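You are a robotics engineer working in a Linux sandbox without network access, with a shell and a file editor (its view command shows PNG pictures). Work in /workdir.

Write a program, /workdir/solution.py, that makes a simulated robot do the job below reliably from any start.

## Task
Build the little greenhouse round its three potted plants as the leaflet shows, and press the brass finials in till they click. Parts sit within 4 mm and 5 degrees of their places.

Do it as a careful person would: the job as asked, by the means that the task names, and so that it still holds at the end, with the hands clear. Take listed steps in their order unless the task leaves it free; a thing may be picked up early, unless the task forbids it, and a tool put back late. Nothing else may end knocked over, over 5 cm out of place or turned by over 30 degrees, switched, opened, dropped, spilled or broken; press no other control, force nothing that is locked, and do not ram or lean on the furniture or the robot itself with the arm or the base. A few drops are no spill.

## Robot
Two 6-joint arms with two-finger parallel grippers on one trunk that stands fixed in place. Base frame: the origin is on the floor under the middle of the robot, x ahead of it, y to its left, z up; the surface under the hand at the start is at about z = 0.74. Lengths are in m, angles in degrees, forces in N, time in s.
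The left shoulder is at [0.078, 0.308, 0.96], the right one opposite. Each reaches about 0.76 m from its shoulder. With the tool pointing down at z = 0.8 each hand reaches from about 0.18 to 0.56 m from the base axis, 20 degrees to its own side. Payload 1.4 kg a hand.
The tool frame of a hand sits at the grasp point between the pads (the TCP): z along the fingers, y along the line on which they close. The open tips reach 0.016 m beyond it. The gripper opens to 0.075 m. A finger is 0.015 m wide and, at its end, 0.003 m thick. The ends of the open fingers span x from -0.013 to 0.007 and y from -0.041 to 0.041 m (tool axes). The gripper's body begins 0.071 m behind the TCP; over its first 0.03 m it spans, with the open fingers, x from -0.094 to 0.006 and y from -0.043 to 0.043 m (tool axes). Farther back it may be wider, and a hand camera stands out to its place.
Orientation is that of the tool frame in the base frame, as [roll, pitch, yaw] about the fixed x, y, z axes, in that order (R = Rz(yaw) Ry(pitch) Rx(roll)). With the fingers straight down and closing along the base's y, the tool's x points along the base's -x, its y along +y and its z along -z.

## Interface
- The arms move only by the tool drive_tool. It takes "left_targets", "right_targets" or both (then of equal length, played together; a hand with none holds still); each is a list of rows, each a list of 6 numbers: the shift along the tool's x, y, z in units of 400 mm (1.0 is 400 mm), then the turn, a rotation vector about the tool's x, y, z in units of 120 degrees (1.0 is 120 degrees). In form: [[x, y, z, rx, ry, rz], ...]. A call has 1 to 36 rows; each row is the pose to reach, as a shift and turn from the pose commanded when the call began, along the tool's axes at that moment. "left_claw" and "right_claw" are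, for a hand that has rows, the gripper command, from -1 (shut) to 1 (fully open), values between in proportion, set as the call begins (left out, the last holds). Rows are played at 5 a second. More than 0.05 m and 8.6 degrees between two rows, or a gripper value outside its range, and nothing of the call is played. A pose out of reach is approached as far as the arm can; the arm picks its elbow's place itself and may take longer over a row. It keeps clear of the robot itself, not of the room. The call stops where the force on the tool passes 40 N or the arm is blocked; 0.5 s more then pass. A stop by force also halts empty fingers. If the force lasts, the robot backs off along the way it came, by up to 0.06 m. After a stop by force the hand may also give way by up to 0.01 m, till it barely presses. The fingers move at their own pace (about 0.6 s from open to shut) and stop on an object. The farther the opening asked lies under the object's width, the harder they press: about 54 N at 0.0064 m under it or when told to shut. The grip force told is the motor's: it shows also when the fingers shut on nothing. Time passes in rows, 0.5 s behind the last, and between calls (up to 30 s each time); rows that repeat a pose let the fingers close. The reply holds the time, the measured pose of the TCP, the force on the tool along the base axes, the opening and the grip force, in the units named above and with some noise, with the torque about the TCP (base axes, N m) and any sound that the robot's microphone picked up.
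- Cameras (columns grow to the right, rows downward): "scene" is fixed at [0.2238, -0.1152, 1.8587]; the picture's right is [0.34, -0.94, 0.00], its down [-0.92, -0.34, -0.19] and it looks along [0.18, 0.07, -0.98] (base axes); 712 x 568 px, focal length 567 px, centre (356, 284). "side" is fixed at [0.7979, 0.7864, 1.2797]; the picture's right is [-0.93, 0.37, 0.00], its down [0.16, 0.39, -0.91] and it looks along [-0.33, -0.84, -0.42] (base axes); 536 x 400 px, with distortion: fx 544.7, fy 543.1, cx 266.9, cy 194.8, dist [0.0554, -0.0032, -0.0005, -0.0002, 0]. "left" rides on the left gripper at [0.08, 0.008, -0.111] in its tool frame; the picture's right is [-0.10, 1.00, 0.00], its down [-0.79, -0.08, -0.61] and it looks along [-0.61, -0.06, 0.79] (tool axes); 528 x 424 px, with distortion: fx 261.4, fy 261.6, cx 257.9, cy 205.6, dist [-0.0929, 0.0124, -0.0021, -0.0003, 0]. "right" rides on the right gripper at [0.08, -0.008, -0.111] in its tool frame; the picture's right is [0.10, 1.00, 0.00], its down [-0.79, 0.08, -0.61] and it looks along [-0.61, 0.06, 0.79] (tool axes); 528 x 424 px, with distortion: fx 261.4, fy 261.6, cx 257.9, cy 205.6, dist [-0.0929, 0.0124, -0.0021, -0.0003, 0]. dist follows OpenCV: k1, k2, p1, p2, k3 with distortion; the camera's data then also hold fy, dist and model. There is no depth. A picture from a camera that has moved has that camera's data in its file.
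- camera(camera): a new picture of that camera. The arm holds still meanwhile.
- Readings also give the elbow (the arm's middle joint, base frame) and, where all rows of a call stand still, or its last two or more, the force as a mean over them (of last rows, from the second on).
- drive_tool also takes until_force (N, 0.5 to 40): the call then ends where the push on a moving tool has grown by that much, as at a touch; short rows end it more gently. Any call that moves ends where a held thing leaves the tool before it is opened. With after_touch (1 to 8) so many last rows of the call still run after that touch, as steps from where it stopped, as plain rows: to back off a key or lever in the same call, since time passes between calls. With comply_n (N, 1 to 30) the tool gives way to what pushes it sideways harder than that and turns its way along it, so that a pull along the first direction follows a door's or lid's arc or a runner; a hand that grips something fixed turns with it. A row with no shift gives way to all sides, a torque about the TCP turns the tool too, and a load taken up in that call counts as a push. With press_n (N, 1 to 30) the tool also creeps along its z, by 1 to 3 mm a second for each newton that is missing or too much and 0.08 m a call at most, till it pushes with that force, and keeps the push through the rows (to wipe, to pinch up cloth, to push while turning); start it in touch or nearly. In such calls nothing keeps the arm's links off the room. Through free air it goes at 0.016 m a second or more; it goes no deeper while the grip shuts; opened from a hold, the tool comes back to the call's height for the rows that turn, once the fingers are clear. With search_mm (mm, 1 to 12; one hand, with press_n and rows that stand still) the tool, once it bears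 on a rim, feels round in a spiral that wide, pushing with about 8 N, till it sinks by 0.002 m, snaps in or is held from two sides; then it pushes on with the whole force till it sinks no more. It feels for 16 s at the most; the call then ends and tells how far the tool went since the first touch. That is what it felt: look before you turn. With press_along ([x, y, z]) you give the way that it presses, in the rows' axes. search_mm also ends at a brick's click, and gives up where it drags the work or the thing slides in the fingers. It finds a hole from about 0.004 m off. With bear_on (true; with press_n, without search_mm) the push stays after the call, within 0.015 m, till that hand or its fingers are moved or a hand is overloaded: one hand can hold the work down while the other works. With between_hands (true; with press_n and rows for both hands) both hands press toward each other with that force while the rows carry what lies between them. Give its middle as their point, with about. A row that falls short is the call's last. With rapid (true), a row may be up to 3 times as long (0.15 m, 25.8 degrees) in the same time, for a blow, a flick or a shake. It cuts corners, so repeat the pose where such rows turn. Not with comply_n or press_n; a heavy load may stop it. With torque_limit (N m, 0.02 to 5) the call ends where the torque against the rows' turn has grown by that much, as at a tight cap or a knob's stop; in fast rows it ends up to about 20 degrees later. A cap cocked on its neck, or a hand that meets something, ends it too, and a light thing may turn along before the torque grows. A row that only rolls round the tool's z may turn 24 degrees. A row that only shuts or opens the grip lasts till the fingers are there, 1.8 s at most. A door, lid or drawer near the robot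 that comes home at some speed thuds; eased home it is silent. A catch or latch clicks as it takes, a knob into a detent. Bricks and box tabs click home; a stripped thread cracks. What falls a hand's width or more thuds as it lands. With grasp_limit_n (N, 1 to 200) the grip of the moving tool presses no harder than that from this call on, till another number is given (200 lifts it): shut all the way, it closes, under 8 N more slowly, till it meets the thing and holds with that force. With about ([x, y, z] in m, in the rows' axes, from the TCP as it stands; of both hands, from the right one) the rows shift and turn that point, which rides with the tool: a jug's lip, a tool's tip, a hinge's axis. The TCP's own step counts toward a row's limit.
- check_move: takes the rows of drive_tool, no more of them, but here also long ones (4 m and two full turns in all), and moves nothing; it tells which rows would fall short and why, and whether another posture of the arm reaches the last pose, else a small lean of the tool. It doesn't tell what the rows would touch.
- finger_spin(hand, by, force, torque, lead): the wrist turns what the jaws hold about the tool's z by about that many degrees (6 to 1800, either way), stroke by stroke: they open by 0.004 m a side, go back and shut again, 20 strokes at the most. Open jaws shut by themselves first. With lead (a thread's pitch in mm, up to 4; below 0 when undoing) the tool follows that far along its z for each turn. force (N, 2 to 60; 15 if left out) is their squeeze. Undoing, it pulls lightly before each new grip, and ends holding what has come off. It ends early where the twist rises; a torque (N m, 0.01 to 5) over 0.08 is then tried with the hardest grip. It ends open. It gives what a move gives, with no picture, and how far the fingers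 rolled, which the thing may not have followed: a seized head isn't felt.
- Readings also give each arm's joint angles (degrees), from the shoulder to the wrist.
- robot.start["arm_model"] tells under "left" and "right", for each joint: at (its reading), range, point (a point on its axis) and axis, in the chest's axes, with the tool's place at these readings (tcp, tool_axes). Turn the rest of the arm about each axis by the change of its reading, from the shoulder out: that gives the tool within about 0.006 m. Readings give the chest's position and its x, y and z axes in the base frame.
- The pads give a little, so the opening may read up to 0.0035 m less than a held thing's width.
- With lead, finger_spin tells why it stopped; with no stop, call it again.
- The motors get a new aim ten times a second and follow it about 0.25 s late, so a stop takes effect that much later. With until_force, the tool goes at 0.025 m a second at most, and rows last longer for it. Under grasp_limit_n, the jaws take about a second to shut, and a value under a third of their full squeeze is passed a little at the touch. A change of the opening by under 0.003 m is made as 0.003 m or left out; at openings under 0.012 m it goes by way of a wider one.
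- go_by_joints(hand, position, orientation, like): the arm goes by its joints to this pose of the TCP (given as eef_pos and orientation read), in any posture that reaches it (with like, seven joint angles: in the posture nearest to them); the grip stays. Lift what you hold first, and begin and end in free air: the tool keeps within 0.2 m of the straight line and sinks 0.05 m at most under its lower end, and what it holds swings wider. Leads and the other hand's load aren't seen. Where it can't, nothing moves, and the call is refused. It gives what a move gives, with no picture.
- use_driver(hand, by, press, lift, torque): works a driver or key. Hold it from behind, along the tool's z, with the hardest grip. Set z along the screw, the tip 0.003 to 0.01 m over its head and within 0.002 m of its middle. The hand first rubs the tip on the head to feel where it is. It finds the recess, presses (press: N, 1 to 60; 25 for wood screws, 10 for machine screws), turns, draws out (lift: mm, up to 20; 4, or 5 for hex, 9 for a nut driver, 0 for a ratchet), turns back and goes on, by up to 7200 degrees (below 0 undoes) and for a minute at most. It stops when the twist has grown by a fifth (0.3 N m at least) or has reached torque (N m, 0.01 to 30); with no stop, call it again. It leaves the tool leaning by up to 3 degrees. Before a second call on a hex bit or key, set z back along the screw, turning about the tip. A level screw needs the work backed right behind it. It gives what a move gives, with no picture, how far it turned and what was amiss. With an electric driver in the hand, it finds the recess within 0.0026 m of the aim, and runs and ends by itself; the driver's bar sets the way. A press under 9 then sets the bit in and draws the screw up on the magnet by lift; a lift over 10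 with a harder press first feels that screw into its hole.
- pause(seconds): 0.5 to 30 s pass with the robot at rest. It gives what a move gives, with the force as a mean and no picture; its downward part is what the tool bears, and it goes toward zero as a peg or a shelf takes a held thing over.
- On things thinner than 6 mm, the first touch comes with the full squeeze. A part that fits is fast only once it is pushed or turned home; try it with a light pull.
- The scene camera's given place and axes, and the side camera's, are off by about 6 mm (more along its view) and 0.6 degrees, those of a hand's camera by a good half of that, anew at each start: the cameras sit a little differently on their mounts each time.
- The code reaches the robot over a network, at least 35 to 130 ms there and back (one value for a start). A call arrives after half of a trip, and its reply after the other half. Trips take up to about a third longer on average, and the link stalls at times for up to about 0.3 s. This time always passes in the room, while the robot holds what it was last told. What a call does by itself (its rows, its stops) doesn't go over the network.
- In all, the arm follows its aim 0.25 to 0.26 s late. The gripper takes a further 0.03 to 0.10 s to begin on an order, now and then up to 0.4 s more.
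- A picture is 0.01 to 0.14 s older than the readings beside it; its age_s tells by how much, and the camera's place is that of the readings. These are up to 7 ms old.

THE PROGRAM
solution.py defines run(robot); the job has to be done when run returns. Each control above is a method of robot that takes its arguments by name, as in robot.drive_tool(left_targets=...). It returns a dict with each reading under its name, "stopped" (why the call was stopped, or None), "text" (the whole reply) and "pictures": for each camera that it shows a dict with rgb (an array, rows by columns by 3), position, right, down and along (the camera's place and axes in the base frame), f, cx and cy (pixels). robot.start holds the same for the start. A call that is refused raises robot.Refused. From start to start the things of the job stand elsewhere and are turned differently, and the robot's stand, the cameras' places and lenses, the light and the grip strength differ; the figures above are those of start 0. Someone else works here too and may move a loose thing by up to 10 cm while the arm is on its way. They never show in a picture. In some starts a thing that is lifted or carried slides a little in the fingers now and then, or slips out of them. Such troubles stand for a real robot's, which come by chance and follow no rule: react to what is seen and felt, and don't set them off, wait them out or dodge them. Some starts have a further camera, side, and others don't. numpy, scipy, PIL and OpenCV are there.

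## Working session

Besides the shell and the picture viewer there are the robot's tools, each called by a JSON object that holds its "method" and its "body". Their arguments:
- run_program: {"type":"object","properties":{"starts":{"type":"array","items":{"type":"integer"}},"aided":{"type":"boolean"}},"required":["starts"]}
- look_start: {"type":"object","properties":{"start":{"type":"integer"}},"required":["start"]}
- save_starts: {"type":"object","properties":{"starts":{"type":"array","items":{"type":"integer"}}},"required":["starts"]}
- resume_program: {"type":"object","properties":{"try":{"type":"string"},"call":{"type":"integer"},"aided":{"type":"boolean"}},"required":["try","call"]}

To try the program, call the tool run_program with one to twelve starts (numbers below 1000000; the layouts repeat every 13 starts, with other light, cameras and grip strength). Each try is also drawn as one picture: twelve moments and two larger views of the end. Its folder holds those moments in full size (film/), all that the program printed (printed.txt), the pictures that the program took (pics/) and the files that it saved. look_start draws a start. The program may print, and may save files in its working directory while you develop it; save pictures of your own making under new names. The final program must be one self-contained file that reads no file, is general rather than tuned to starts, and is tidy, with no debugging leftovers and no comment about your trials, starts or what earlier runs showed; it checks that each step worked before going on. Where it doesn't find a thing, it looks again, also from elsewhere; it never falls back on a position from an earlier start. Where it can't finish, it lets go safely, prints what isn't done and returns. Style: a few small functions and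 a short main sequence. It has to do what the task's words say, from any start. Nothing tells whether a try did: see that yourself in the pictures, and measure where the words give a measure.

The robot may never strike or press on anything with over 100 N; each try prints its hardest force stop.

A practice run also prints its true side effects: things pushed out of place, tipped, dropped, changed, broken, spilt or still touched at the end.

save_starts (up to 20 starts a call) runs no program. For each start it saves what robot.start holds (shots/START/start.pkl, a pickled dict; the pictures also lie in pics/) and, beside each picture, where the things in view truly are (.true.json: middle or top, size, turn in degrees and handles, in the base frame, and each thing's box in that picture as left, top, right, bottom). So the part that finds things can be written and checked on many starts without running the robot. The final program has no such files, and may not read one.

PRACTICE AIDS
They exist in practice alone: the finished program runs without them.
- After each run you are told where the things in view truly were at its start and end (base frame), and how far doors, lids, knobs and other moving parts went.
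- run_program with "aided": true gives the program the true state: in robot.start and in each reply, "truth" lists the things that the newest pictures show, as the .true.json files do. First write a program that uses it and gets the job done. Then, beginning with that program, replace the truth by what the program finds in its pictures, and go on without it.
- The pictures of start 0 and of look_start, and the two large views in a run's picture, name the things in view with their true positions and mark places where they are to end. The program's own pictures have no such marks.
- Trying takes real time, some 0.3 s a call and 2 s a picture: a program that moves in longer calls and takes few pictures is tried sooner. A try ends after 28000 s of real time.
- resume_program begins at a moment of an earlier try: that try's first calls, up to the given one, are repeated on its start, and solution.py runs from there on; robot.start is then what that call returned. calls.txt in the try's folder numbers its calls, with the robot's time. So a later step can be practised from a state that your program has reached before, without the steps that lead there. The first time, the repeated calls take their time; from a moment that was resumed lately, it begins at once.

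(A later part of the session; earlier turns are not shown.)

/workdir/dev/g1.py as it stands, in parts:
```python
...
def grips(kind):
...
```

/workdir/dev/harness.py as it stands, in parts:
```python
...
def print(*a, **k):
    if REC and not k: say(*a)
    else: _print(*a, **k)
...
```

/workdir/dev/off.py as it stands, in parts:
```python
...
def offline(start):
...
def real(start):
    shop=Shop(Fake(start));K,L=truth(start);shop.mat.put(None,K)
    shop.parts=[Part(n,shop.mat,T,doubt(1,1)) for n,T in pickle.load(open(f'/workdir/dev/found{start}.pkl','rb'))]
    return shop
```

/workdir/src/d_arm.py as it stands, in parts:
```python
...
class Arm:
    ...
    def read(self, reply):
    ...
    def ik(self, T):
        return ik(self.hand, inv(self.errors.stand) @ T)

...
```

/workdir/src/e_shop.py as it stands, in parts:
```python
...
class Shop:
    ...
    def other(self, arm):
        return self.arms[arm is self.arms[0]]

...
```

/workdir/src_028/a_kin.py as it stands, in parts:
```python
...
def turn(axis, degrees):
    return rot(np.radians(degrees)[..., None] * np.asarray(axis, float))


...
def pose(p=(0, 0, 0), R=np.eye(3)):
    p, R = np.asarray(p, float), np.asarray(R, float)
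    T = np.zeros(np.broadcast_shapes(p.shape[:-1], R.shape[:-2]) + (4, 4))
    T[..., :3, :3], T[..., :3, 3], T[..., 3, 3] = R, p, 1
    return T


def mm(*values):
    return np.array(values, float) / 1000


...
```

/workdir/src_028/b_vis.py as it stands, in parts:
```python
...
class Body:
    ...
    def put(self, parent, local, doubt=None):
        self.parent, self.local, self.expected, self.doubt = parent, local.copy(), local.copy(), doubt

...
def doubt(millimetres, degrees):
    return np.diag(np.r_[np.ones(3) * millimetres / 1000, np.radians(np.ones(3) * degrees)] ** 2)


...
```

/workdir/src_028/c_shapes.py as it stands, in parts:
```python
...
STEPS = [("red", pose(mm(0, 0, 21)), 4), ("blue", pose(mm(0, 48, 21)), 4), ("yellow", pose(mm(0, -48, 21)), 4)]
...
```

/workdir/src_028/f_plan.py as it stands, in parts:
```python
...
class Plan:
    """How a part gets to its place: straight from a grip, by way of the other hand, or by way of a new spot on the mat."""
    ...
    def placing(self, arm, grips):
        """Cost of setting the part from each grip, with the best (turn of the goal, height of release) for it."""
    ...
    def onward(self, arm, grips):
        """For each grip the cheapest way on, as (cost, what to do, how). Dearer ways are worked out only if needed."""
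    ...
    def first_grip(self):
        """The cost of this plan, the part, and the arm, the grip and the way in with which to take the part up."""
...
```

```bash
cd /workdir && cat src/b_vis.py
```

```text
# ---------------------------------------------------------------- solid models and fitting them to pictures

COLOURS = dict(white=(205, 205, 196), mat=(94, 128, 107), wood=(178, 140, 92), table=(135, 110, 85), hole=(45, 38, 30),
               frame=(48, 60, 56), brass=(150, 120, 55), grey=(150, 148, 148), finger=(45, 46, 50), blue=(68, 102, 155),
               red=(155, 97, 67), yellow=(188, 172, 78), glass=(1, 1, 1), unknown=(130, 120, 105), paper=(165, 160, 150),
               clutter=(1, 1, 1), aloe=(52, 76, 44), moss=(82, 132, 54), houseleek=(95, 99, 88))
MATERIAL = {name: i for i, name in enumerate(COLOURS)}  # from clutter on, things whose outlines are of no use


def tones(rgb):
    """Colour as log brightness (played down, since shade changes it) and two log colour ratios."""
    r, g, b = np.moveaxis(np.log(np.asarray(rgb, np.float32) + 12), -1, 0)
    return np.stack([0.15 * (r + g + b), r - g, 0.7 * (b - 0.5 * (r + g))], -1)


TONES = tones(list(COLOURS.values()))


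class Shape:
    """A union of convex solids, each a (lower outline, upper outline, material) in mm. Glass is felt but not seen."""

    def __init__(self, solids):
        planes, edges = [], []
        for a, b, material in solids:
            a, b = a / 1000, b / 1000
            a2, b2 = np.roll(a, -1, 0), np.roll(b, -1, 0)
            normals = unit(np.vstack([np.cross(b2 - a, b - a2), np.cross(a, a2).sum(0), np.cross(b, b2).sum(0)]))
            points = np.vstack([a, a[0], b[0]])
            normals *= np.sign(((points - np.vstack([a, b]).mean(0)) * normals).sum(1))[:, None]
            normals = np.vstack([normals] + [n for n in np.r_[np.eye(3), -np.eye(3)] if (normals @ n).max() < 0.97])
            planes.append(np.c_[normals, (normals @ np.vstack([a, b]).T).max(1)])
            edges += [np.stack(pair, 1) for pair in ((a, a2), (b, b2), (a, b)) if material != "glass"]
        self.starts = np.cumsum([0] + [len(p) for p in planes[:-1]])
        self.owner = np.repeat(np.arange(len(planes)), [len(p) for p in planes])
        self.planes, self.edges = np.vstack(planes), np.vstack(edges)
        self.material = np.array([MATERIAL[m] for _, _, m in solids])
        self.corners = np.vstack([np.vstack(solid[:2]) for solid in solids]) / 1000
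        self.low, self.high = self.corners.min(0), self.corners.max(0)
        self.middle = (self.low + self.high) / 2

    def cast(self, origin, rays):
        """Distance to the first solid on each ray, and the plane that is met there."""
        slope = rays @ self.planes[:, :3].T
        t = (self.planes[:, 3] - self.planes[:, :3] @ origin) / np.where(np.abs(slope) < 1e-9, 1e-9, slope)
        entering = np.where(slope <= -1e-9, t, -np.inf)
        enter = np.maximum.reduceat(entering, self.starts, 1)
        leave = np.minimum.reduceat(np.where(slope > -1e-9, t, np.inf), self.starts, 1)
        enter[(enter > leave) | (enter < 0) | (self.material == MATERIAL["glass"])] = np.inf
        first = enter.argmin(1)
        return enter.min(1), np.where(self.owner == first[:, None], entering, -np.inf).argmax(1)

    def distance(self, points):
        """How far points lie outside the shape, at least; negative inside."""
        heights = self.planes[:, :3].astype(np.float32) @ points.T.astype(np.float32) - self.planes[:, 3:].astype(np.float32)
        return np.min([part.max(0) for part in np.split(heights, self.starts[1:])], 0)


def slab(outline, lo, hi, material, axis=2):
    """A convex outline drawn out along an axis."""
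    outline = np.asarray(outline, float)
    return np.insert(outline, axis, lo, 1), np.insert(outline, axis, hi, 1), material


def rectangle(x0, x1, y0, y1):
    return np.array([[x0, y0], [x1, y0], [x1, y1], [x0, y1]], float)


def block(x, y, wx, wy, z0, z1, material):
    return slab(rectangle(x - wx / 2, x + wx / 2, y - wy / 2, y + wy / 2), z0, z1, material)


def circle(x, y, radius, n=16):
    angles = (np.arange(n) + 0.5) * 2 * np.pi / n
    return np.c_[np.cos(angles), np.sin(angles)] * radius * 2 / (1 + np.cos(np.pi / n)) + (x, y)


def turned(profile, material, outline=circle(0, 0, 1)):
    """Stacked cones through a list of (height, radius)."""
    return [(np.insert(outline * r0, 2, z0, 1), np.insert(outline * r1, 2, z1, 1), material)
            for (z0, r0), (z1, r1) in zip(profile, profile[1:]) if z1 > z0]


class Body:
    """Something with a pose in its parent's frame, and a doubt (covariance of shift and turn) about that pose."""

    def __init__(self, name, shape=None, parent=None, local=None):
        self.name, self.shape = name, shape
        self.put(parent, np.eye(4) if local is None else local)

    def put(self, parent, local, doubt=None):
        self.parent, self.local, self.expected, self.doubt = parent, local.copy(), local.copy(), doubt

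    @property
    def pose(self):
        return self.local if self.parent is None else self.parent.pose @ self.local

    def hangs_on(self, other):
        return self is other or (self.parent is not None and self.parent.hangs_on(other))


def doubt(millimetres, degrees):
    return np.diag(np.r_[np.ones(3) * millimetres / 1000, np.radians(np.ones(3) * degrees)] ** 2)


def cast(bodies, origin, rays):
    """Distance, material and surface normal of what each ray meets first."""
    depth = np.full(len(rays), np.inf)
    material = np.full(len(rays), MATERIAL["unknown"])
    normal = np.zeros((len(rays), 3))
    for body in bodies:
        T, shape = body.pose, body.shape
        o, d = (origin - T[:3, 3]) @ T[:3, :3], rays @ T[:3, :3] + 1e-12
        t0, t1 = (shape.low - o) / d, (shape.high - o) / d
        near = np.flatnonzero(np.maximum(np.minimum(t0, t1).max(1), 0) <= np.minimum(np.maximum(t0, t1).min(1), depth))
        if len(near):
            t, plane = shape.cast(o, d[near])
            hit = t < depth[near]
            near, plane = near[hit], plane[hit]
            depth[near], material[near] = t[hit], shape.material[shape.owner[plane]]
            normal[near] = shape.planes[plane, :3] @ T[:3, :3].T
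    return depth, material, normal


def sample(image, uv):
    flat = uv.reshape(len(uv), -1, 2).astype(np.float32)
    return cv2.remap(image, flat, None, cv2.INTER_LINEAR, borderMode=cv2.BORDER_REPLICATE).reshape(*uv.shape[:-1], -1)


class View:
    """A picture, its lens, and the body that stands for its camera."""

    def __init__(self, picture, eye):
        self.eye, self.lost = eye, False
        self.rgb = cv2.GaussianBlur(picture["rgb"].astype(np.float32), (0, 0), 0.6)
        self.tones = tones(self.rgb)
        self.focal = np.array([picture["f"], picture.get("fy", picture["f"])])
        self.centre = np.array([picture["cx"], picture["cy"]]) - 0.5
        self.dist = np.array(picture.get("dist", np.zeros(5)), float)
        self.size = np.array(self.rgb.shape[1::-1])

    def project(self, points):
        T = self.eye.pose
        c = (points - T[:3, 3]) @ T[:3, :3]
        x, y = np.moveaxis(c[..., :2] / np.maximum(c[..., 2:], 1e-4), -1, 0)
        k1, k2, p1, p2, _ = self.dist
        r2 = np.minimum(x * x + y * y, 3)
        radial = 1 + r2 * (k1 + k2 * r2)
        x, y = np.clip(x, -3, 3), np.clip(y, -3, 3)
        bent = [x * radial + 2 * p1 * x * y + p2 * (r2 + 2 * x * x), y * radial + p1 * (r2 + 2 * y * y) + 2 * p2 * x * y]
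        return np.stack(bent, -1) * self.focal + self.centre

    def rays(self, uv):
        flat = ((np.asarray(uv, float) - self.centre) / self.focal).reshape(-1, 1, 2)
        rays = np.c_[cv2.undistortPoints(flat, np.eye(3), self.dist)[:, 0], np.ones(len(flat))]
        return rays / np.linalg.norm(rays, axis=1, keepdims=True) @ self.eye.pose[:3, :3].T

    def inside(self, uv, border=4):
        return np.all((uv > border) & (uv < self.size - 1 - border), -1)


class Outline:
    """Points on the edges of a body that a view should show, with the change of tone expected across them."""

    def __init__(self, view, body, scene, spacing=4.0):
        self.view, self.body = view, body
        T, origin, edges = body.pose, view.eye.pose[:3, 3], body.shape.edges
        ends = apply(T, edges)
        span = ends[:, 1] - ends[:, 0]
        part = np.clip(((origin - ends[:, 0]) * span).sum(1) / np.maximum((span * span).sum(1), 1e-12), 0, 1)
        distance = np.linalg.norm(ends[:, 0] + part[:, None] * span - origin, axis=1)
        count = np.minimum(np.linalg.norm(span, axis=1) / distance * view.focal[0] / spacing + 0.75, 120).astype(int)
        edge = np.repeat(np.arange(len(edges)), count)
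        along = (np.arange(len(edge)) - np.repeat(np.cumsum(count) - count, count) + 0.5) / count[edge]
        points = ends[edge, 0] + along[:, None] * span[edge]
        uv = view.project(points)
        tangent = view.project(points + span[edge] * (0.25 / count[edge])[:, None]) - uv
        length = np.linalg.norm(tangent, axis=1)
        keep = view.inside(uv) & (length > spacing / 20)
        points, uv = points[keep], uv[keep]
        normal = tangent[keep, ::-1] * (-1, 1) / length[keep, None]
        keep, change, sure = self.visible(points, uv, normal, scene) if len(uv) else (np.zeros(0, bool), np.zeros((0, 3)), np.zeros(0))
        self.points, self.normal = apply(inv(T), points[keep]), normal[keep]
        self.change, self.sure = change[keep], sure[keep]
        self.share = 1 / np.maximum(0.5 * (norm(uv[keep, None] - uv[keep]) < 0.9 * spacing).sum(1), 1)
        self.worth = self.sure * self.share
        self.leeway = np.clip(0.0006 * view.focal[0] / norm(points[keep] - origin), 1.2, 2.0)

    def visible(self, points, uv, normal, scene):
        view, origin = self.view, self.view.eye.pose[:3, 3]
        distance = np.linalg.norm(points - origin, axis=1)
        rays = (points - origin) / distance[:, None]
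        aside = view.rays(uv + normal) - view.rays(uv)
        both = np.vstack([rays - 0.25 * aside, rays + 0.25 * aside])
        depth, material, facing = (a.reshape(2, len(uv), *a.shape[1:]) for a in cast(scene, origin, both))
        near = np.minimum(depth, 9) - distance
        off_plane = np.abs(near * (facing * rays).sum(2))
        own = (off_plane < 0.0017 * distance) & (np.abs(near) < 0.06 * distance)
        keep = own.any(0) & (own | (near > 0)).all(0)
        keep &= np.all(material < MATERIAL["clutter"], 0)
        alike = material[0] == material[1]
        keep &= ~alike | ((facing[0] * facing[1]).sum(1) < 0.8) | (off_plane.max(0) > 0.003)
        tone = TONES[material]
        tone[..., 0] += 0.13 * facing[..., 2]
        change = tone[1] - tone[0]
        size = np.linalg.norm(change, axis=1)
        sure = np.where(alike, 0.3, np.where(np.any(material >= MATERIAL["unknown"], 0), 0.5, 1)) * np.clip(size / 0.25, 0.1, 1)
        return keep, change / np.maximum(size, 1e-6)[:, None], sure

    def thinned(self, every):
        few = copy.copy(self)
        for name in ("points", "normal", "change", "sure", "worth"):
            setattr(few, name, getattr(self, name)[::every])
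        return few

    def pixels(self):
        return self.view.project(apply(self.body.pose, self.points))

    def likeness(self, uv):
        """How much the picture looks like each edge at the pixels given for it (points x tries x 2)."""
        step = 1.5 * self.normal[:, None]
        change = sample(self.view.tones, uv + step) - sample(self.view.tones, uv - step)
        size = np.linalg.norm(change, axis=2)
        agree = np.maximum((change * self.change[:, None]).sum(2), 0)
        sure = self.sure[:, None]
        return (sure * agree + (1 - sure) * 0.4 * size) / (size + 0.12)

    def measure(self, reach):
        """Where the picture has each edge, in pixels along its normal, and the weight of that finding."""
        uv, n = self.pixels(), self.normal[:, None]
        offsets = np.arange(-reach - 1, reach + 1.01, 0.5)
        line = uv[:, None] + offsets[:, None] * n
        colour = sum(sample(self.view.rgb, line + k * n[..., ::-1] * (1, -1)) for k in (-1.2, 0, 1.2)) / 3
        slope = np.linalg.norm(colour[:, 2:] - colour[:, :-2], axis=2)
        before, here, after = slope[:, :-2], slope[:, 1:-1], slope[:, 2:]
        score = self.likeness(line[:, 2:-2]) * ((here >= before) & (here > after)) * here / (here + 3)
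        best = (score * np.exp(-(offsets[2:-2] / reach) ** 2)).argmax(1)
        a, b, c, score = (v[np.arange(len(uv)), best] for v in (before, here, after, score))
        found = offsets[2:-2][best] + 0.25 * np.clip((c - a) / np.maximum(2 * b - a - c, 1e-6), -1, 1)
        self.target = (uv * self.normal).sum(1) + found
        self.found, self.weight = score > 0.2, self.share * score ** 2

    def misses(self):
        return self.target - (self.pixels() * self.normal).sum(1)

    def motion(self, free):
        """Pixel motion of the points for a small shift and turn of each free body (points x 2 x unknowns)."""
        points = apply(self.body.pose, self.points)
        uv = self.view.project(points)
        by_shift = np.stack([self.view.project(points + 1e-5 * e) - uv for e in np.eye(3)], -1) / 1e-5
        columns = np.zeros((len(uv), 2, 6 * len(free)))
        for i, body in enumerate(free):
            sign = int(self.body.hangs_on(body)) - int(self.view.eye.hangs_on(body))
            if sign:
                T = body.pose
                by_turn = np.cross((points - T[:3, 3])[:, None], by_shift)
                columns[..., 6 * i:6 * i + 6] = sign * np.concatenate([by_shift @ T[:3, :3], by_turn @ T[:3, :3]], 2)
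        return columns


def support(lines):
    """The share of some outlines that the pictures bear out."""
    for o in lines:
        o.measure(2.0)
    good = sum(o.worth @ ((np.abs(o.misses()) < o.leeway) & o.found) for o in lines)
    return good / (sum(o.worth.sum() for o in lines) + 2)


def outlines(views, bodies, scene, spacing=4.0):
    found = [Outline(view, body, scene, spacing) for view in views for body in bodies]
    return [o for o in found if len(o.points) > 2]


def rough_fit(body, lines, unsure=None):
    """Try poses on a grid within the body's doubt, along the motions that show most, and keep the best."""
    if not lines:
        return
    root = np.linalg.cholesky(body.doubt if unsure is None else unsure)
    motions = [o.motion([body]) @ root for o in lines]
    across = np.vstack([np.einsum("ni,nij->nj", o.normal, m) * np.sqrt(o.worth)[:, None] for o, m in zip(lines, motions)])
    _, spread, modes = np.linalg.svd(across / np.sqrt(sum(o.worth.sum() for o in lines)), full_matrices=False)
    every = 1 + sum(len(o.points) for o in lines) // 250
    some, best = [(o.thinned(every), m[::every]) for o, m in zip(lines, motions)], np.zeros((1, 6))
    for group, width, most, keep in (((0, 1, 2), 3.0, 11, 40), ((0, 1, 2), 0.18, 2, 6), ((3, 4), 3.0, 8, 3), ((0, 1, 2), 0.5, 3, 1)):
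        if max(group) < len(spread):
            steps = [np.linspace(-width, width, 2 * int(min(width * spread[k] / 0.7, most)) + 1) * (width * spread[k] > 0.7) for k in group]
            tries = (best[:, None] + np.stack(np.meshgrid(*steps), -1).reshape(-1, len(group)) @ modes[list(group)]).reshape(-1, 6)
            score = sum(o.likeness(o.pixels()[:, None] + (m @ tries.T).transpose(0, 2, 1)).T @ o.worth for o, m in some)
            best = tries[np.argsort(score * (0.008 * (tries ** 2).sum(1) - 1))[:keep]]
    body.local = body.local @ nudge(root @ best[0])


def fine_fit(free, lines, reaches=(4.0, 3.0, 2.0)):
    """Robust least squares on the edges and the doubts; gives the covariance that is left."""
    prior = np.zeros((6 * len(free),) * 2)
    for i, body in enumerate(free):
        prior[6 * i:6 * i + 6, 6 * i:6 * i + 6] = np.linalg.inv(body.doubt)
    for reach in reaches:
        for o in lines:
            o.measure(reach)
        slopes = [np.einsum("ni,nij->nj", o.normal, o.motion(free)) for o in lines]
        for scale in (reach / 2, reach / 3, reach / 4):
            H, g = prior.copy(), -prior @ np.concatenate([twist_of(inv(b.expected) @ b.local) for b in free])
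            for o, J in zip(lines, slopes):
                miss = o.misses()
                w = o.weight / (1 + (miss / scale) ** 2) * 1.5
                H += J.T @ (J * w[:, None])
                g += J.T @ (miss * w)
            step = np.linalg.solve(H, g)
            for i, body in enumerate(free):
                body.local = body.local @ nudge(step[6 * i:6 * i + 6])
    return np.linalg.inv(H)
```

```bash
cd /workdir && cat src/a_kin.py && ls && ls runs | tail -20 && ls dev
```

```text
"""Builds the little greenhouse: finds the parts, plans grips for both arms, and sets each part under the hand cameras."""
import contextlib
import copy
import itertools
from collections import Counter

import cv2
import numpy as np
from scipy.linalg import block_diag
from scipy.spatial.transform import Rotation

# ---------------------------------------------------------------- poses and arm kinematics

X, Y, Z = np.eye(3)
HANDS = ("left", "right")
SIDE = {"left": 1, "right": -1}
SHOULDER, SHOULDER_OUT, UPPER_ARM, FOREARM = np.array([0.06, 0.3, 0.96]), 0.02, 0.264, (0.245, 0, 0.06)
WRIST, HAND, HAND_OFFSET = 0.074, 0.1663, 0.044
JOINT_AXES = (2, 1, 1, 1, 2, 0)
JOINT_SIGNS = {"left": np.array([-1, 1, 1, 1, 1, -1]), "right": np.array([1, 1, 1, 1, -1, 1])}
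JOINT_ZERO = np.array([0, 0, 90, 0, 90, 0])
LOW, HIGH = np.radians([-148, -88, -64, -88, -88, -118]), np.radians([148, 118, 85, 88, 88, 118])
TOOL_AXES = np.array([[0, 0, 1], [0, 1, 0], [-1, 0, 0.0]])


def rot(v):
    v = np.asarray(v, float)
    return Rotation.from_rotvec(v.reshape(-1, 3)).as_matrix().reshape(v.shape + (3,))


def turn(axis, degrees):
    return rot(np.radians(degrees)[..., None] * np.asarray(axis, float))


def rotvec(T):
    return Rotation.from_matrix(T[..., :3, :3].reshape(-1, 3, 3)).as_rotvec().reshape(T.shape[:-2] + (3,))


def pose(p=(0, 0, 0), R=np.eye(3)):
    p, R = np.asarray(p, float), np.asarray(R, float)
    T = np.zeros(np.broadcast_shapes(p.shape[:-1], R.shape[:-2]) + (4, 4))
    T[..., :3, :3], T[..., :3, 3], T[..., 3, 3] = R, p, 1
    return T


def mm(*values):
    return np.array(values, float) / 1000


def inv(T):
    R = np.swapaxes(T[..., :3, :3], -1, -2)
    return pose(-(R @ T[..., :3, 3:])[..., 0], R)


def apply(T, points):
    """Points (n x 3) carried by a pose or by a stack of poses."""
    return np.asarray(points) @ np.swapaxes(T[..., :3, :3], -1, -2) + T[..., None, :3, 3]


def norm(v):
    return np.linalg.norm(v, axis=-1)


def unit(v):
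    return np.asarray(v, float) / norm(v)[..., None]


def nudge(twist):
    return pose(twist[..., :3], rot(twist[..., 3:]))


def twist_of(T):
    return np.concatenate([T[..., :3, 3], rotvec(T)], -1)


def adjoint(T):
    """Carries a small shift and turn from the axes of a pose to those of its parent."""
    R = T[:3, :3]
    return np.block([[R, np.cross(T[:3, 3], R.T).T], [0 * R, R]])


def shifts(T, points):
    """How points move for a small shift and turn of a pose in its own axes (points x 3 x 6)."""
    by_turn = np.cross(T[:3, :3].T, (points - T[:3, 3])[:, None]).transpose(0, 2, 1)
    return np.concatenate([np.broadcast_to(T[:3, :3], by_turn.shape), by_turn], 2)


def chain(hand, q):
    """Frames of the six links and of the tool, for one set of joint angles or many."""
    shifts = [SHOULDER * (1, SIDE[hand], 1), SHOULDER_OUT * X, UPPER_ARM * Z, FOREARM, WRIST * X, 0 * X]
    T, frames = np.eye(4), []
    for k, (shift, axis) in enumerate(zip(shifts, JOINT_AXES)):
        T = T @ pose(shift, rot(q[..., k, None] * np.eye(3)[axis]))
        frames.append(T)
    return frames + [T @ pose((HAND, 0, -HAND_OFFSET), TOOL_AXES)]


def fk(hand, q):
    return chain(hand, q)[-1]


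def ik(hand, T):
    """Joint angles for one tool pose or many, elbow up. Out of reach, the elbow's angle falls outside its range."""
    R = T[..., :3, :3]
    x, y, z = np.moveaxis(T[..., :3, 3] - HAND * R[..., 2] - HAND_OFFSET * R[..., 0] - SHOULDER * (1, SIDE[hand], 1), -1, 0)
    q1 = np.arctan2(y, x)
    M = turn(Z, -np.degrees(q1)) @ R @ TOOL_AXES.T
    pitch = (np.arctan2(-M[..., 2, 0], M[..., 0, 0]) + np.pi / 2) % (2 * np.pi) - np.pi / 2
    out, up = np.hypot(x, y) - SHOULDER_OUT - WRIST * np.cos(pitch), z + WRIST * np.sin(pitch)
    fore = norm(FOREARM)
    cosine = (out ** 2 + up ** 2 - UPPER_ARM ** 2 - fore ** 2) / (2 * UPPER_ARM * fore)
    bend = np.arccos(np.clip(cosine, -1, 1))
    q2 = np.arctan2(out, up) - np.arctan2(fore * np.sin(bend), UPPER_ARM + fore * np.cos(bend))
    q3 = bend - np.arctan2(FOREARM[0], FOREARM[2])
    return np.stack([q1, q2, q3, pitch - q2 - q3, np.arcsin(np.clip(M[..., 1, 0], -1, 1)), np.arctan2(-M[..., 1, 2], M[..., 1, 1])], -1)


def room(q):
    """Degrees that are left to the nearest end of a joint's range."""
    return np.degrees(np.minimum(q - LOW, HIGH - q).min(-1))


def jacobian(hand, q):
    """Shift and turn of the tool, in base axes, for a turn of each joint."""
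    *links, tool = chain(hand, q)
    axes = np.stack([T[..., :3, axis] for T, axis in zip(links, JOINT_AXES)], -2)
    arms = tool[..., None, :3, 3] - np.stack([T[..., :3, 3] for T in links], -2)
    return np.swapaxes(np.concatenate([np.cross(axes, arms), axes], -1), -1, -2)
dev
log.txt
pics
runs
shots
solution.py
src
src_023
src_028
start0
v
022_start3
022_start4
023_start0
023_start2
023_start3
023_start4
024_start4
025_start0
026_start3
026_start4
027_start3
028_start3
029_start13
029_start14
029_start15
029_start22
030_start14
030_start18
030_start22
030_start24
b1.py
b2.py
build.py
bundle1.pkl
c1.py
c2.py
c3.pkl
c3.py
c4.py
c5.py
cfg.json
d1.py
d2.py
d3.py
devarm.py
e1.py
e2.py
e3.py
e4.py
e5.py
e6.py
e7.py
e8.py
f1.py
f2.py
found0.pkl
found1.pkl
found10.pkl
found11.pkl
found2.pkl
found3.pkl
found4.pkl
found5.pkl
found6.pkl
found7.pkl
found8.pkl
found9.pkl
g1.py
g2.py
g3.py
g4.py
g5.py
g6.py
harness.py
j1.py
j2.py
j3.py
k1.py
k2.py
k3.py
kin.py
lg.py
m.py
m1.py
o1.py
o2.py
o3.py
off.py
pl.sh
poses1.pkl
pshapes.py
rp.py
st.py
sub.py
sv.py
t1.py
view.py
vis.py
w1.py
w2.py
x1.py
x2.py
x3.py
x4.py
x5.py
x6.py
x7.py
x8.py
z.py
```

View /workdir/start0/pics/000_scene.png

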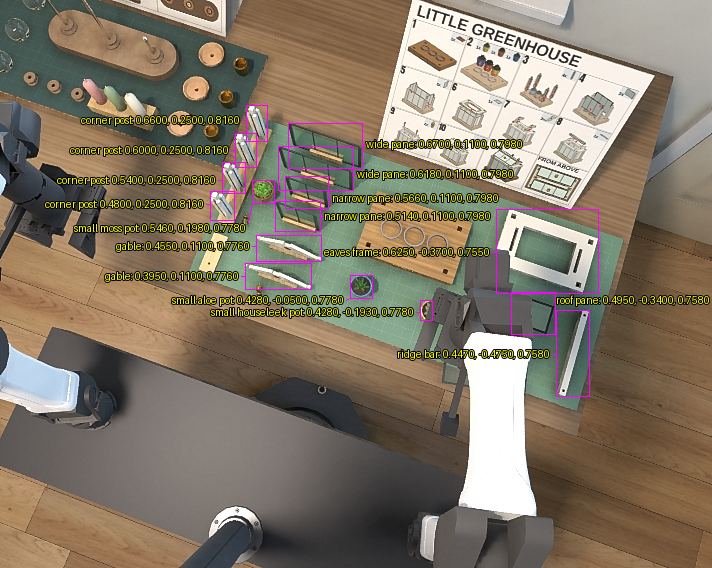

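```bash
cd /workdir && cat dev/off.py dev/g3.py dev/build.py dev/sub.py dev/rp.py dev/pl.sh
```

```text
"""offline shop from saved starts"""
import time,sys,pickle,json,glob
for f in sorted(glob.glob('/workdir/src/[a-h]_*.py')): exec(compile(open(f).read(),f,'exec'))
np.set_printoptions(precision=2,suppress=True,linewidth=200)
NAMES={'corner post':'post','wide pane':'wide','narrow pane':'narrow','gable':'gable','eaves frame':'eaves','ridge bar':'ridge','roof pane':'roof','small aloe pot':'blue','small moss pot':'red','small houseleek pot':'yellow'}
def truth(start):
    T={}
    for f in glob.glob(f'/workdir/shots/{start%13}/pics/*.true.json'):
        for t in json.load(open(f))['things']: T[(t['name'],tuple(t['centre']))]=t
    w=max(t['centre'] for t in T.values() if t['name']=='wide pane')
    K=pose((w[0]-.11,w[1]-.225,.749))
    return K,[(NAMES[t['name']],inv(K)@pose((*t['centre'][:2],t['foot_top_z'][0]),turn(Z,t['yaw']+90.))) for t in T.values()]
class Fake:
    def __init__(s,start): s.start=pickle.load(open(f'/workdir/shots/{start%13}/start.pkl','rb'))
def offline(start):
    shop=Shop(Fake(start));K,L=truth(start);shop.mat.put(None,K)
    shop.parts=[Part(n,shop.mat,pose(p),doubt(.5,.5)) for n,p in RACKED]+[Part(n,shop.mat,T,doubt(1,1)) for n,T in L if n in LOOSE]
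    rng=np.random.default_rng(start)
    for n in ('roof','roof','finial','finial')[sum(p.name=='roof' for p in shop.parts):]:
        while 1:
            T=pose((rng.uniform(-.22,.1),rng.uniform(-.35,.35),.006*(n=='finial')),turn(Z,rng.uniform(0,360))@(turn(Y,90.) if n=='finial' else np.eye(3)))
            if clearance(carried(pose(.012*Z)@K@T,KINDS[n].balls)[None],shop.standing())[0]>.008:break
        shop.parts.append(Part(n,shop.mat,T,doubt(1,1)))
    return shop
def overlay(view,bodies,scene,s=2):
    im=cv2.resize(np.clip(view.rgb[...,::-1],0,255).astype(np.uint8),None,fx=s,fy=s,interpolation=cv2.INTER_CUBIC)
    for o in outlines([view],bodies,scene,3/s*1.5):
        for u in o.pixels(): cv2.circle(im,tuple(((u+.5)*s*16-8).astype(int)),8,(255,0,255),-1,cv2.LINE_AA,4)
    return im
def parked(start):
    L=pickle.load(open(f'/workdir/runs/009_start{start}/log.pkl','rb'));shop=Shop(Fake(start))
    for a in shop.arms: a.reading=a.aim=L[a.hand,0.075][2];a.update()
    return shop,L
def real(start):
    shop=Shop(Fake(start));K,L=truth(start);shop.mat.put(None,K)
    shop.parts=[Part(n,shop.mat,T,doubt(1,1)) for n,T in pickle.load(open(f'/workdir/dev/found{start}.pkl','rb'))]
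    return shop
exec(open('/workdir/dev/off.py').read())
for start in map(int,sys.argv[1:]):
    shop=real(start);s=f'START {start} {shop.mat.pose[:2,3]}';t0=time.time()
    for name,place,depth in STEPS:
        res=[];some=[p for p in shop.parts if p.name==name and p.home is None]
        for part in some:
            plan=Plan(shop,part,place,depth/1000)
            c,_,*g=plan.first_grip()
            if np.isfinite(c): res.append((c,part,plan,g))
        if not some: s+=f' | MISSING {name}';continue
        if not res: s+=f' | FAIL {name} {part.local[:2,3]*1000}';part=some[0]
        else:
            c,part,plan,(arm,g,way)=min(res,key=lambda r:r[0]);t=f' | {name} {c:.1f}{arm.hand[0]} t{np.degrees(np.arccos(np.clip(-(part.pose@g.poses[0])[2,2],-1,1))):.0f}'+f' skew{g.skews[0]:.0f}'*bool(g.skews[0]);c0=c
            for k in range(4):
                c,what,how=plan.onward(arm,g)[0];t+=f' >{what} {c:.1f}'
                if what!='pass':break
                arm,g=shop.other(arm),how
            if what=='place': t+=f' t{np.degrees(np.arccos(np.clip(-(how[0]@g.poses[0])[2,2],-1,1))):.0f}'+f' drop{how[1]*1000:.0f}'*bool(how[1])
            if c0>4.5 or k or what!='place': s+=t
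        part.put(shop.mat,place,doubt(.5,.5));part.home=place
    print(s,f'({time.time()-t0:.0f}s)',flush=True)
"""build solution.py: python dev/build.py [extra files appended]"""
import glob,sys
s=''.join(open(f).read() for f in sorted(glob.glob('/workdir/src/[a-z]_*.py')))
for f in sys.argv[1:]: s+='\n\n'+open(f).read()
open('/workdir/solution.py','w').write(s)
def sub(p,*pairs):
    s=open(p).read()
    for a,b in zip(pairs[::2],pairs[1::2]):
        assert a in s,(p,a)
        s=s.replace(a,b)
    open(p,'w').write(s)
def between(p,a,b,new):
    s=open(p).read(); i=s.index(a); j=s.index(b,i) if b else len(s)
    open(p,'w').write(s[:i]+new+s[j:])
"""replay looks: rp.py RUNDIR N..."""
exec(open('/workdir/dev/off.py').read()); exec(open('/workdir/dev/harness.py').read())
def replay(run,n,prep=None):
    blob,hands,w,pics=pickle.load(open(f'{run}/look{n:04d}.pkl','rb'))
    shop=Shop(Fake(1));restore(shop,blob);views=[]
    def view(arm):
        p=dict(pics[hands.index(arm.hand)]);p['rgb']=cv2.imdecode(p['rgb'],1);v=View(p,arm.eye);v.raw=p['rgb'];views.append(v);return v
    shop.view=view;part=shop.parts[w] if w is not None else None
    if prep: prep(shop,part)
    P=part.local if part else None;t=time.time()
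    shop.look([shop.arms[HANDS.index(h)] for h in hands],part);t=time.time()-t
    if part: print(n,part.name,f'{part.shown:.2f}',[(round(support(L),2),int(sum(o.worth.sum() for o in L))) for L in [outlines([v],[part],shop.everything(),2.4) for v in views]],twist_of(inv(P)@part.local)*U,f'{t:.1f}s')
    return shop,views,part
if __name__=='__main__':
    run=glob.glob('/workdir/runs/'+sys.argv[1]+'*')[0];ims=[]
    for n in map(int,sys.argv[2:]):
        shop,views,part=replay(run,n)
        ims.append(np.hstack([overlay(v,[shop.mat,shop.base]+shop.parts,shop.everything())[:600] for v in views]))
    w=max(i.shape[1] for i in ims);cv2.imwrite('/tmp/a.jpg',np.vstack([np.pad(i,((0,0),(0,w-i.shape[1]),(0,0))) for i in ims[:2]]))
#!/bin/bash
# compact log: pl.sh RUN FROM TO
awk -v a=$2 -v b=$3 '{ if (match($0,/^\[[0-9]+\]/)) n=substr($0,2,RLENGTH-2)+0; if (n>=a && n<=b) print }' /workdir/runs/$1*/log.txt | sed -E 's/np\.(float64|int64)\(([^)]*)\)/\2/g; s/array//g; s/ +/ /g; s/\[ /[/g; s/ \]/]/g; s/-0\. /0 /g; s/0\. /0 /g; s/-?0\.\]/0]/g; s/ sd \[.*\]( BASE|$)/\1/; s/(look [lr]) \[([^ ]+ [^ ]+ [^ ]+) [^]]*\]/\1 [\2]/; s/\] ([lr]) \[([^ ]+ [^ ]+ [^ ]+) [^]]*\]/] \1 [\2]/' | cut -c1-200
```

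```bash
cd /workdir && cat > dev/g7.py <<'EOF'
exec(open('/workdir/dev/off.py').read())
# cost of placing vs. base turn
for start in map(int,sys.argv[1:]):
  for yaw,dx in ((0,0),(10,0),(15,0),(20,0),(15,-20),(25,0)):
    shop=real(start);s=f'S{start} {shop.mat.pose[:2,3]} yaw{yaw} dx{dx}:'
    shop.base.put(shop.mat,pose(mm(dx,0,0),turn(Z,float(yaw))))
    for i,(name,place,depth) in enumerate(STEPS):
        part=[p for p in shop.parts if p.name==name and p.home is None][0]
        if i in (7,8,9,10,12,13):
            plan=Plan(shop,part,place,depth/1000);s+=f' |{name[:2]}'
            for arm in shop.arms[:1]:
                c,h=plan.placing(arm,plan.grips);k=c.argmin()
                if np.isfinite(c[k]):
                    T=shop.base.pose@h[k][0]@plan.grips.poses[k];q=np.degrees(arm.ik(np.array([pose((depth/1000+.007)*Z)@T,pose(h[k][1]*Z)@T])))
                    s+=f' {c[k]:.1f}'+(f' b{q[0,2]+76:.0f},{q[1,2]+76:.0f} w{q[0,4]:.0f} d{h[k][1]*1000:.0f}' if i==7 else '')
                    if i==7: s+=' first %.1f'%plan.first_grip()[0]
                else: s+=' inf'
        part.put(shop.base,place,doubt(.5,.5));part.home=place
    print(s,flush=True)
EOF
(python dev/g7.py 0 2 4 & python dev/g7.py 3 11 6 > /tmp/g7b.txt; wait; cat /tmp/g7b.txt)
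```

```text
S0 [ 0.56 -0.12] yaw0 dx0: |wi inf |wi 5.2 |na 10.2 |na 3.2 |ga 5.5 |ga 2.5
S0 [ 0.56 -0.12] yaw10 dx0: |wi 9.4 b51,54 w-57 d18 first 22.1 |wi 3.6 |na inf |na 3.9 |ga 10.8 |ga 2.6
S0 [ 0.56 -0.12] yaw15 dx0: |wi 7.2 b32,45 w-46 d18 first 15.3 |wi 3.4 |na inf |na 4.6 |ga inf |ga 3.1
S0 [ 0.56 -0.12] yaw20 dx0: |wi 5.7 b26,44 w-38 d9 first 13.3 |wi 3.3 |na inf |na 5.9 |ga inf |ga 3.0
S0 [ 0.56 -0.12] yaw15 dx-20: |wi 5.4 b29,47 w-42 d9 first 12.9 |wi 3.0 |na inf |na 3.7 |ga inf |ga 2.5
S0 [ 0.56 -0.12] yaw25 dx0: |wi 5.1 b36,51 w-33 d9 first 12.6 |wi 3.2 |na inf |na 7.9 |ga inf |ga 3.1
S2 [ 0.51 -0.12] yaw0 dx0: |wi 9.4 b20,39 w-57 d0 first 13.3 |wi 3.0 |na 8.5 |na 2.5 |ga 4.8 |ga 1.4
S2 [ 0.51 -0.12] yaw10 dx0: |wi 5.0 b38,53 w-46 d9 first 10.0 |wi 2.7 |na 13.6 |na 2.7 |ga 7.9 |ga 1.8
S2 [ 0.51 -0.12] yaw15 dx0: |wi 5.0 b47,60 w-41 d9 first 8.7 |wi 2.5 |na inf |na 3.1 |ga 10.9 |ga 1.9
S2 [ 0.51 -0.12] yaw20 dx0: |wi 4.0 b32,52 w-32 d0 first 7.7 |wi 2.5 |na inf |na 3.5 |ga inf |ga 1.4
S2 [ 0.51 -0.12] yaw15 dx-20: |wi 3.9 b36,55 w-35 d0 first 7.5 |wi 2.2 |na inf |na 2.6 |ga 10.1 |ga 1.6
S2 [ 0.51 -0.12] yaw25 dx0: |wi 3.9 b40,58 w-27 d0 first 6.8 |wi 2.4 |na inf |na 4.5 |ga inf |ga 1.4
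S3 [0.56 0.04] yaw0 dx0: |wi inf |wi 2.9 |na 3.4 |na 1.6 |ga 1.9 |ga 0.9
S3 [0.56 0.04] yaw10 dx0: |wi 5.9 b31,50 w-59 d9 first 18.7 |wi 2.1 |na 5.3 |na 1.5 |ga 2.6 |ga 0.9
S3 [0.56 0.04] yaw15 dx0: |wi 5.2 b22,48 w-48 d0 first 17.7 |wi 1.9 |na 6.3 |na 1.6 |ga 3.2 |ga 0.9
S3 [0.56 0.04] yaw20 dx0: |wi 3.9 b35,56 w-45 d0 first 13.8 |wi 1.7 |na 8.2 |na 1.6 |ga 3.9 |ga 0.9
S3 [0.56 0.04] yaw15 dx-20: |wi 3.9 b38,58 w-48 d0 first 13.6 |wi 1.6 |na 5.8 |na 1.3 |ga 2.6 |ga 0.7
S3 [0.56 0.04] yaw25 dx0: |wi 3.5 b31,55 w-37 d0 first 13.5 |wi 1.6 |na 9.8 |na 1.6 |ga 5.3 |ga 0.8
S11 [0.51 0.04] yaw0 dx0: |wi 7.7 b34,54 w-62 d0 first 15.0 |wi 1.4 |na 2.6 |na 0.8 |ga 1.2 |ga 0.7
S11 [0.51 0.04] yaw10 dx0: |wi 3.4 b30,56 w-44 d0 first 7.7 |wi 1.3 |na 3.3 |na 0.8 |ga 1.9 |ga 0.6
S11 [0.51 0.04] yaw15 dx0: |wi 2.7 b30,58 w-36 d0 first 7.2 |wi 1.3 |na 4.6 |na 0.8 |ga 2.1 |ga 0.5
S11 [0.51 0.04] yaw20 dx0: |wi 2.3 b36,61 w-33 d0 first 6.1 |wi 1.3 |na 6.4 |na 0.8 |ga 2.5 |ga 0.5
S11 [0.51 0.04] yaw15 dx-20: |wi 2.2 b31,59 w-30 d0 first 5.9 |wi 1.2 |na 3.6 |na 0.8 |ga 1.8 |ga 0.5
S11 [0.51 0.04] yaw25 dx0: |wi 2.1 b35,62 w-26 d0 first 5.9 |wi 1.3 |na 8.4 |na 0.8 |ga 1.9 |ga 0.5
S6 [ 0.56 -0.02] yaw0 dx0: |wi inf |wi 3.2 |na 5.6 |na 1.7 |ga 2.9 |ga 1.2
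S6 [ 0.56 -0.02] yaw10 dx0: |wi 6.1 b26,46 w-55 d9 first 17.9 |wi 2.5 |na 7.7 |na 1.7 |ga 4.0 |ga 1.2
S6 [ 0.56 -0.02] yaw15 dx0: |wi 5.1 b39,55 w-51 d9 first 14.6 |wi 2.3 |na 8.9 |na 1.8 |ga 4.9 |ga 1.2
S6 [ 0.56 -0.02] yaw20 dx0: |wi 4.5 b27,50 w-41 d0 first 13.1 |wi 2.2 |na 11.0 |na 2.1 |ga 6.4 |ga 1.2
S6 [ 0.56 -0.02] yaw15 dx-20: |wi 4.1 b31,52 w-44 d0 first 13.0 |wi 1.9 |na 8.6 |na 1.6 |ga 4.4 |ga 0.9
S6 [ 0.56 -0.02] yaw25 dx0: |wi 3.9 b37,56 w-37 d0 first 12.3 |wi 2.1 |na 13.6 |na 2.4 |ga 8.6 |ga 1.2Traceback (most recent call last):
  File "/workdir/dev/g7.py", line 8, in <module>
    part=[p for p in shop.parts if p.name==name and p.home is None][0]
         ~~~~~~~~~~~~~~~~~~~~~~~~~~~~~~~~~~~~~~~~~~~~~~~~~~~~~~~~~~^^^
IndexError: list index out of range
```

```bash
cd /workdir && cat > dev/g7.py <<'EOF'
exec(open('/workdir/dev/off.py').read())
for start in map(int,sys.argv[1:]):
  for yaw,dx in ((0,0),(-10,0),(-18,0),(0,-40),(18,0),(10,-40)):
    shop=offline(start);s=f'S{start} {shop.mat.pose[:2,3]} yaw{yaw} dx{dx}:'
    shop.base.put(shop.mat,pose(mm(dx,0,0),turn(Z,float(yaw))))
    for i,(name,place,depth) in enumerate(STEPS[:9]):
        part=[p for p in shop.parts if p.name==name and p.home is None][-1]
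        if i in (7,8):
            plan=Plan(shop,part,place,depth/1000);s+=f' |'
            for arm in shop.arms:
                c,h=plan.placing(arm,plan.grips);k=c.argmin()
                if np.isfinite(c[k]):
                    T=shop.base.pose@h[k][0]@plan.grips.poses[k];q=np.degrees(arm.ik(np.array([pose((depth/1000+.007)*Z)@T,pose(h[k][1]*Z)@T])))
                    s+=f' {arm.hand[0]}{c[k]:.1f}'+(f' b{q[0,2]+76:.0f},{q[1,2]+76:.0f} w{q[0,4]:.0f} d{h[k][1]*1000:.0f}' if i==7 else '')
                else: s+=' inf'
            c,_,arm,g,way=plan.first_grip();s+=f' F{c:.1f} skew{g.skews[0]:.0f}'
            for k in range(4):
                c,what,how=plan.onward(arm,g)[0]
                if what!='pass':break
                arm,g=shop.other(arm),how
            s+=f' p{k}'
        part.put(shop.base,place,doubt(.5,.5));part.home=place
    print(s,flush=True)
EOF
(python dev/g7.py 0 2  & python dev/g7.py 3 11 > /tmp/g7b.txt; wait; cat /tmp/g7b.txt)
```

```text
S0 [ 0.56 -0.12] yaw0 dx0: | l11.3 b30,33 w-68 d18 inf F21.9 skew8 p2 | l5.2 r2.3 F12.0 skew-16 p0
S0 [ 0.56 -0.12] yaw-10 dx0: | inf r7.0 b26,48 w64 d9 F13.8 skew8 p1 | l8.3 r1.6 F12.8 skew16 p1
S0 [ 0.56 -0.12] yaw-18 dx0: | inf r3.8 b36,58 w53 d0 F10.7 skew8 p1 | inf r1.5 F12.7 skew16 p1
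S0 [ 0.56 -0.12] yaw0 dx-40: | l9.2 b25,42 w-60 d18 r9.8 b30,51 w74 d0 F16.3 skew-4 p0 | l3.2 r1.2 F10.0 skew-20 p0
S0 [ 0.56 -0.12] yaw18 dx0: | l7.0 b38,50 w-43 d18 inf F12.4 skew-8 p0 | l3.3 inf F10.5 skew-20 p0
S0 [ 0.56 -0.12] yaw10 dx-40: | l5.2 b32,49 w-46 d9 inf F10.2 skew-8 p0 | l2.9 r2.8 F9.7 skew-20 p0
S2 [ 0.51 -0.12] yaw0 dx0: | l7.8 b37,50 w-61 d9 r7.2 b29,52 w66 d0 F12.4 skew0 p1 | l3.0 r1.0 F5.7 skew-8 p0
S2 [ 0.51 -0.12] yaw-10 dx0: | l12.5 b38,41 w-77 d18 r3.0 b36,60 w49 d0 F7.5 skew0 p1 | l4.2 r1.1 F8.0 skew-8 p0
S2 [ 0.51 -0.12] yaw-18 dx0: | inf r2.2 b31,60 w33 d0 F6.5 skew0 p1 | l7.7 r1.1 F7.3 skew8 p1
S2 [ 0.51 -0.12] yaw0 dx-40: | l5.2 b40,55 w-53 d9 r2.5 b31,59 w44 d0 F6.4 skew8 p0 | l2.3 r1.0 F5.3 skew-12 p0
S2 [ 0.51 -0.12] yaw18 dx0: | l4.3 b28,50 w-34 d0 inf F6.2 skew0 p0 | l2.5 r10.9 F5.5 skew-12 p0
S2 [ 0.51 -0.12] yaw10 dx-40: | l3.9 b38,57 w-39 d0 inf F5.6 skew0 p0 | l2.0 r0.9 F4.9 skew-12 p0
S3 [0.56 0.04] yaw0 dx0: | l12.8 b30,43 w-79 d18 r11.1 b34,43 w73 d18 F19.8 skew12 p1 | l2.9 r3.5 F13.4 skew-20 p0
S3 [0.56 0.04] yaw-10 dx0: | inf r6.2 b26,46 w54 d9 F14.9 skew12 p1 | l7.2 r2.8 F16.8 skew-20 p0
S3 [0.56 0.04] yaw-18 dx0: | inf r4.2 b29,51 w43 d0 F13.5 skew12 p1 | inf r2.4 F19.3 skew-20 p1
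S3 [0.56 0.04] yaw0 dx-40: | l7.0 b26,48 w-64 d9 r7.2 b23,45 w61 d9 F14.2 skew-12 p0 | l1.6 r2.3 F13.2 skew-20 p0
S3 [0.56 0.04] yaw18 dx0: | l4.1 b31,53 w-46 d0 inf F9.5 skew-12 p0 | l1.8 inf F13.3 skew-20 p0
S3 [0.56 0.04] yaw10 dx-40: | l4.0 b39,59 w-51 d0 r16.5 b48,50 w85 d18 F8.8 skew-12 p0 | l1.4 r3.1 F13.3 skew-20 p0
S11 [0.51 0.04] yaw0 dx0: | l6.4 b34,53 w-64 d9 r6.1 b30,50 w60 d9 F11.9 skew4 p1 | l1.4 r2.0 F4.9 skew-12 p0
S11 [0.51 0.04] yaw-10 dx0: | inf r3.6 b39,59 w47 d0 F9.6 skew4 p1 | l2.0 r1.6 F5.3 skew12 p0
S11 [0.51 0.04] yaw-18 dx0: | inf r3.0 b37,59 w35 d0 F9.0 skew4 p1 | l5.7 r1.6 F11.5 skew-12 p0
S11 [0.51 0.04] yaw0 dx-40: | l2.9 b36,60 w-49 d0 r3.6 b30,56 w47 d0 F3.7 skew4 p0 | l1.1 r1.3 F4.7 skew-16 p0
S11 [0.51 0.04] yaw18 dx0: | l2.4 b32,59 w-34 d0 inf F3.9 skew-4 p0 | l1.3 r5.2 F4.9 skew-16 p0
S11 [0.51 0.04] yaw10 dx-40: | l2.0 b31,60 w-31 d0 r7.2 b24,48 w63 d0 F2.9 skew-4 p0 | l1.0 r1.6 F4.8 skew-16 p0
```

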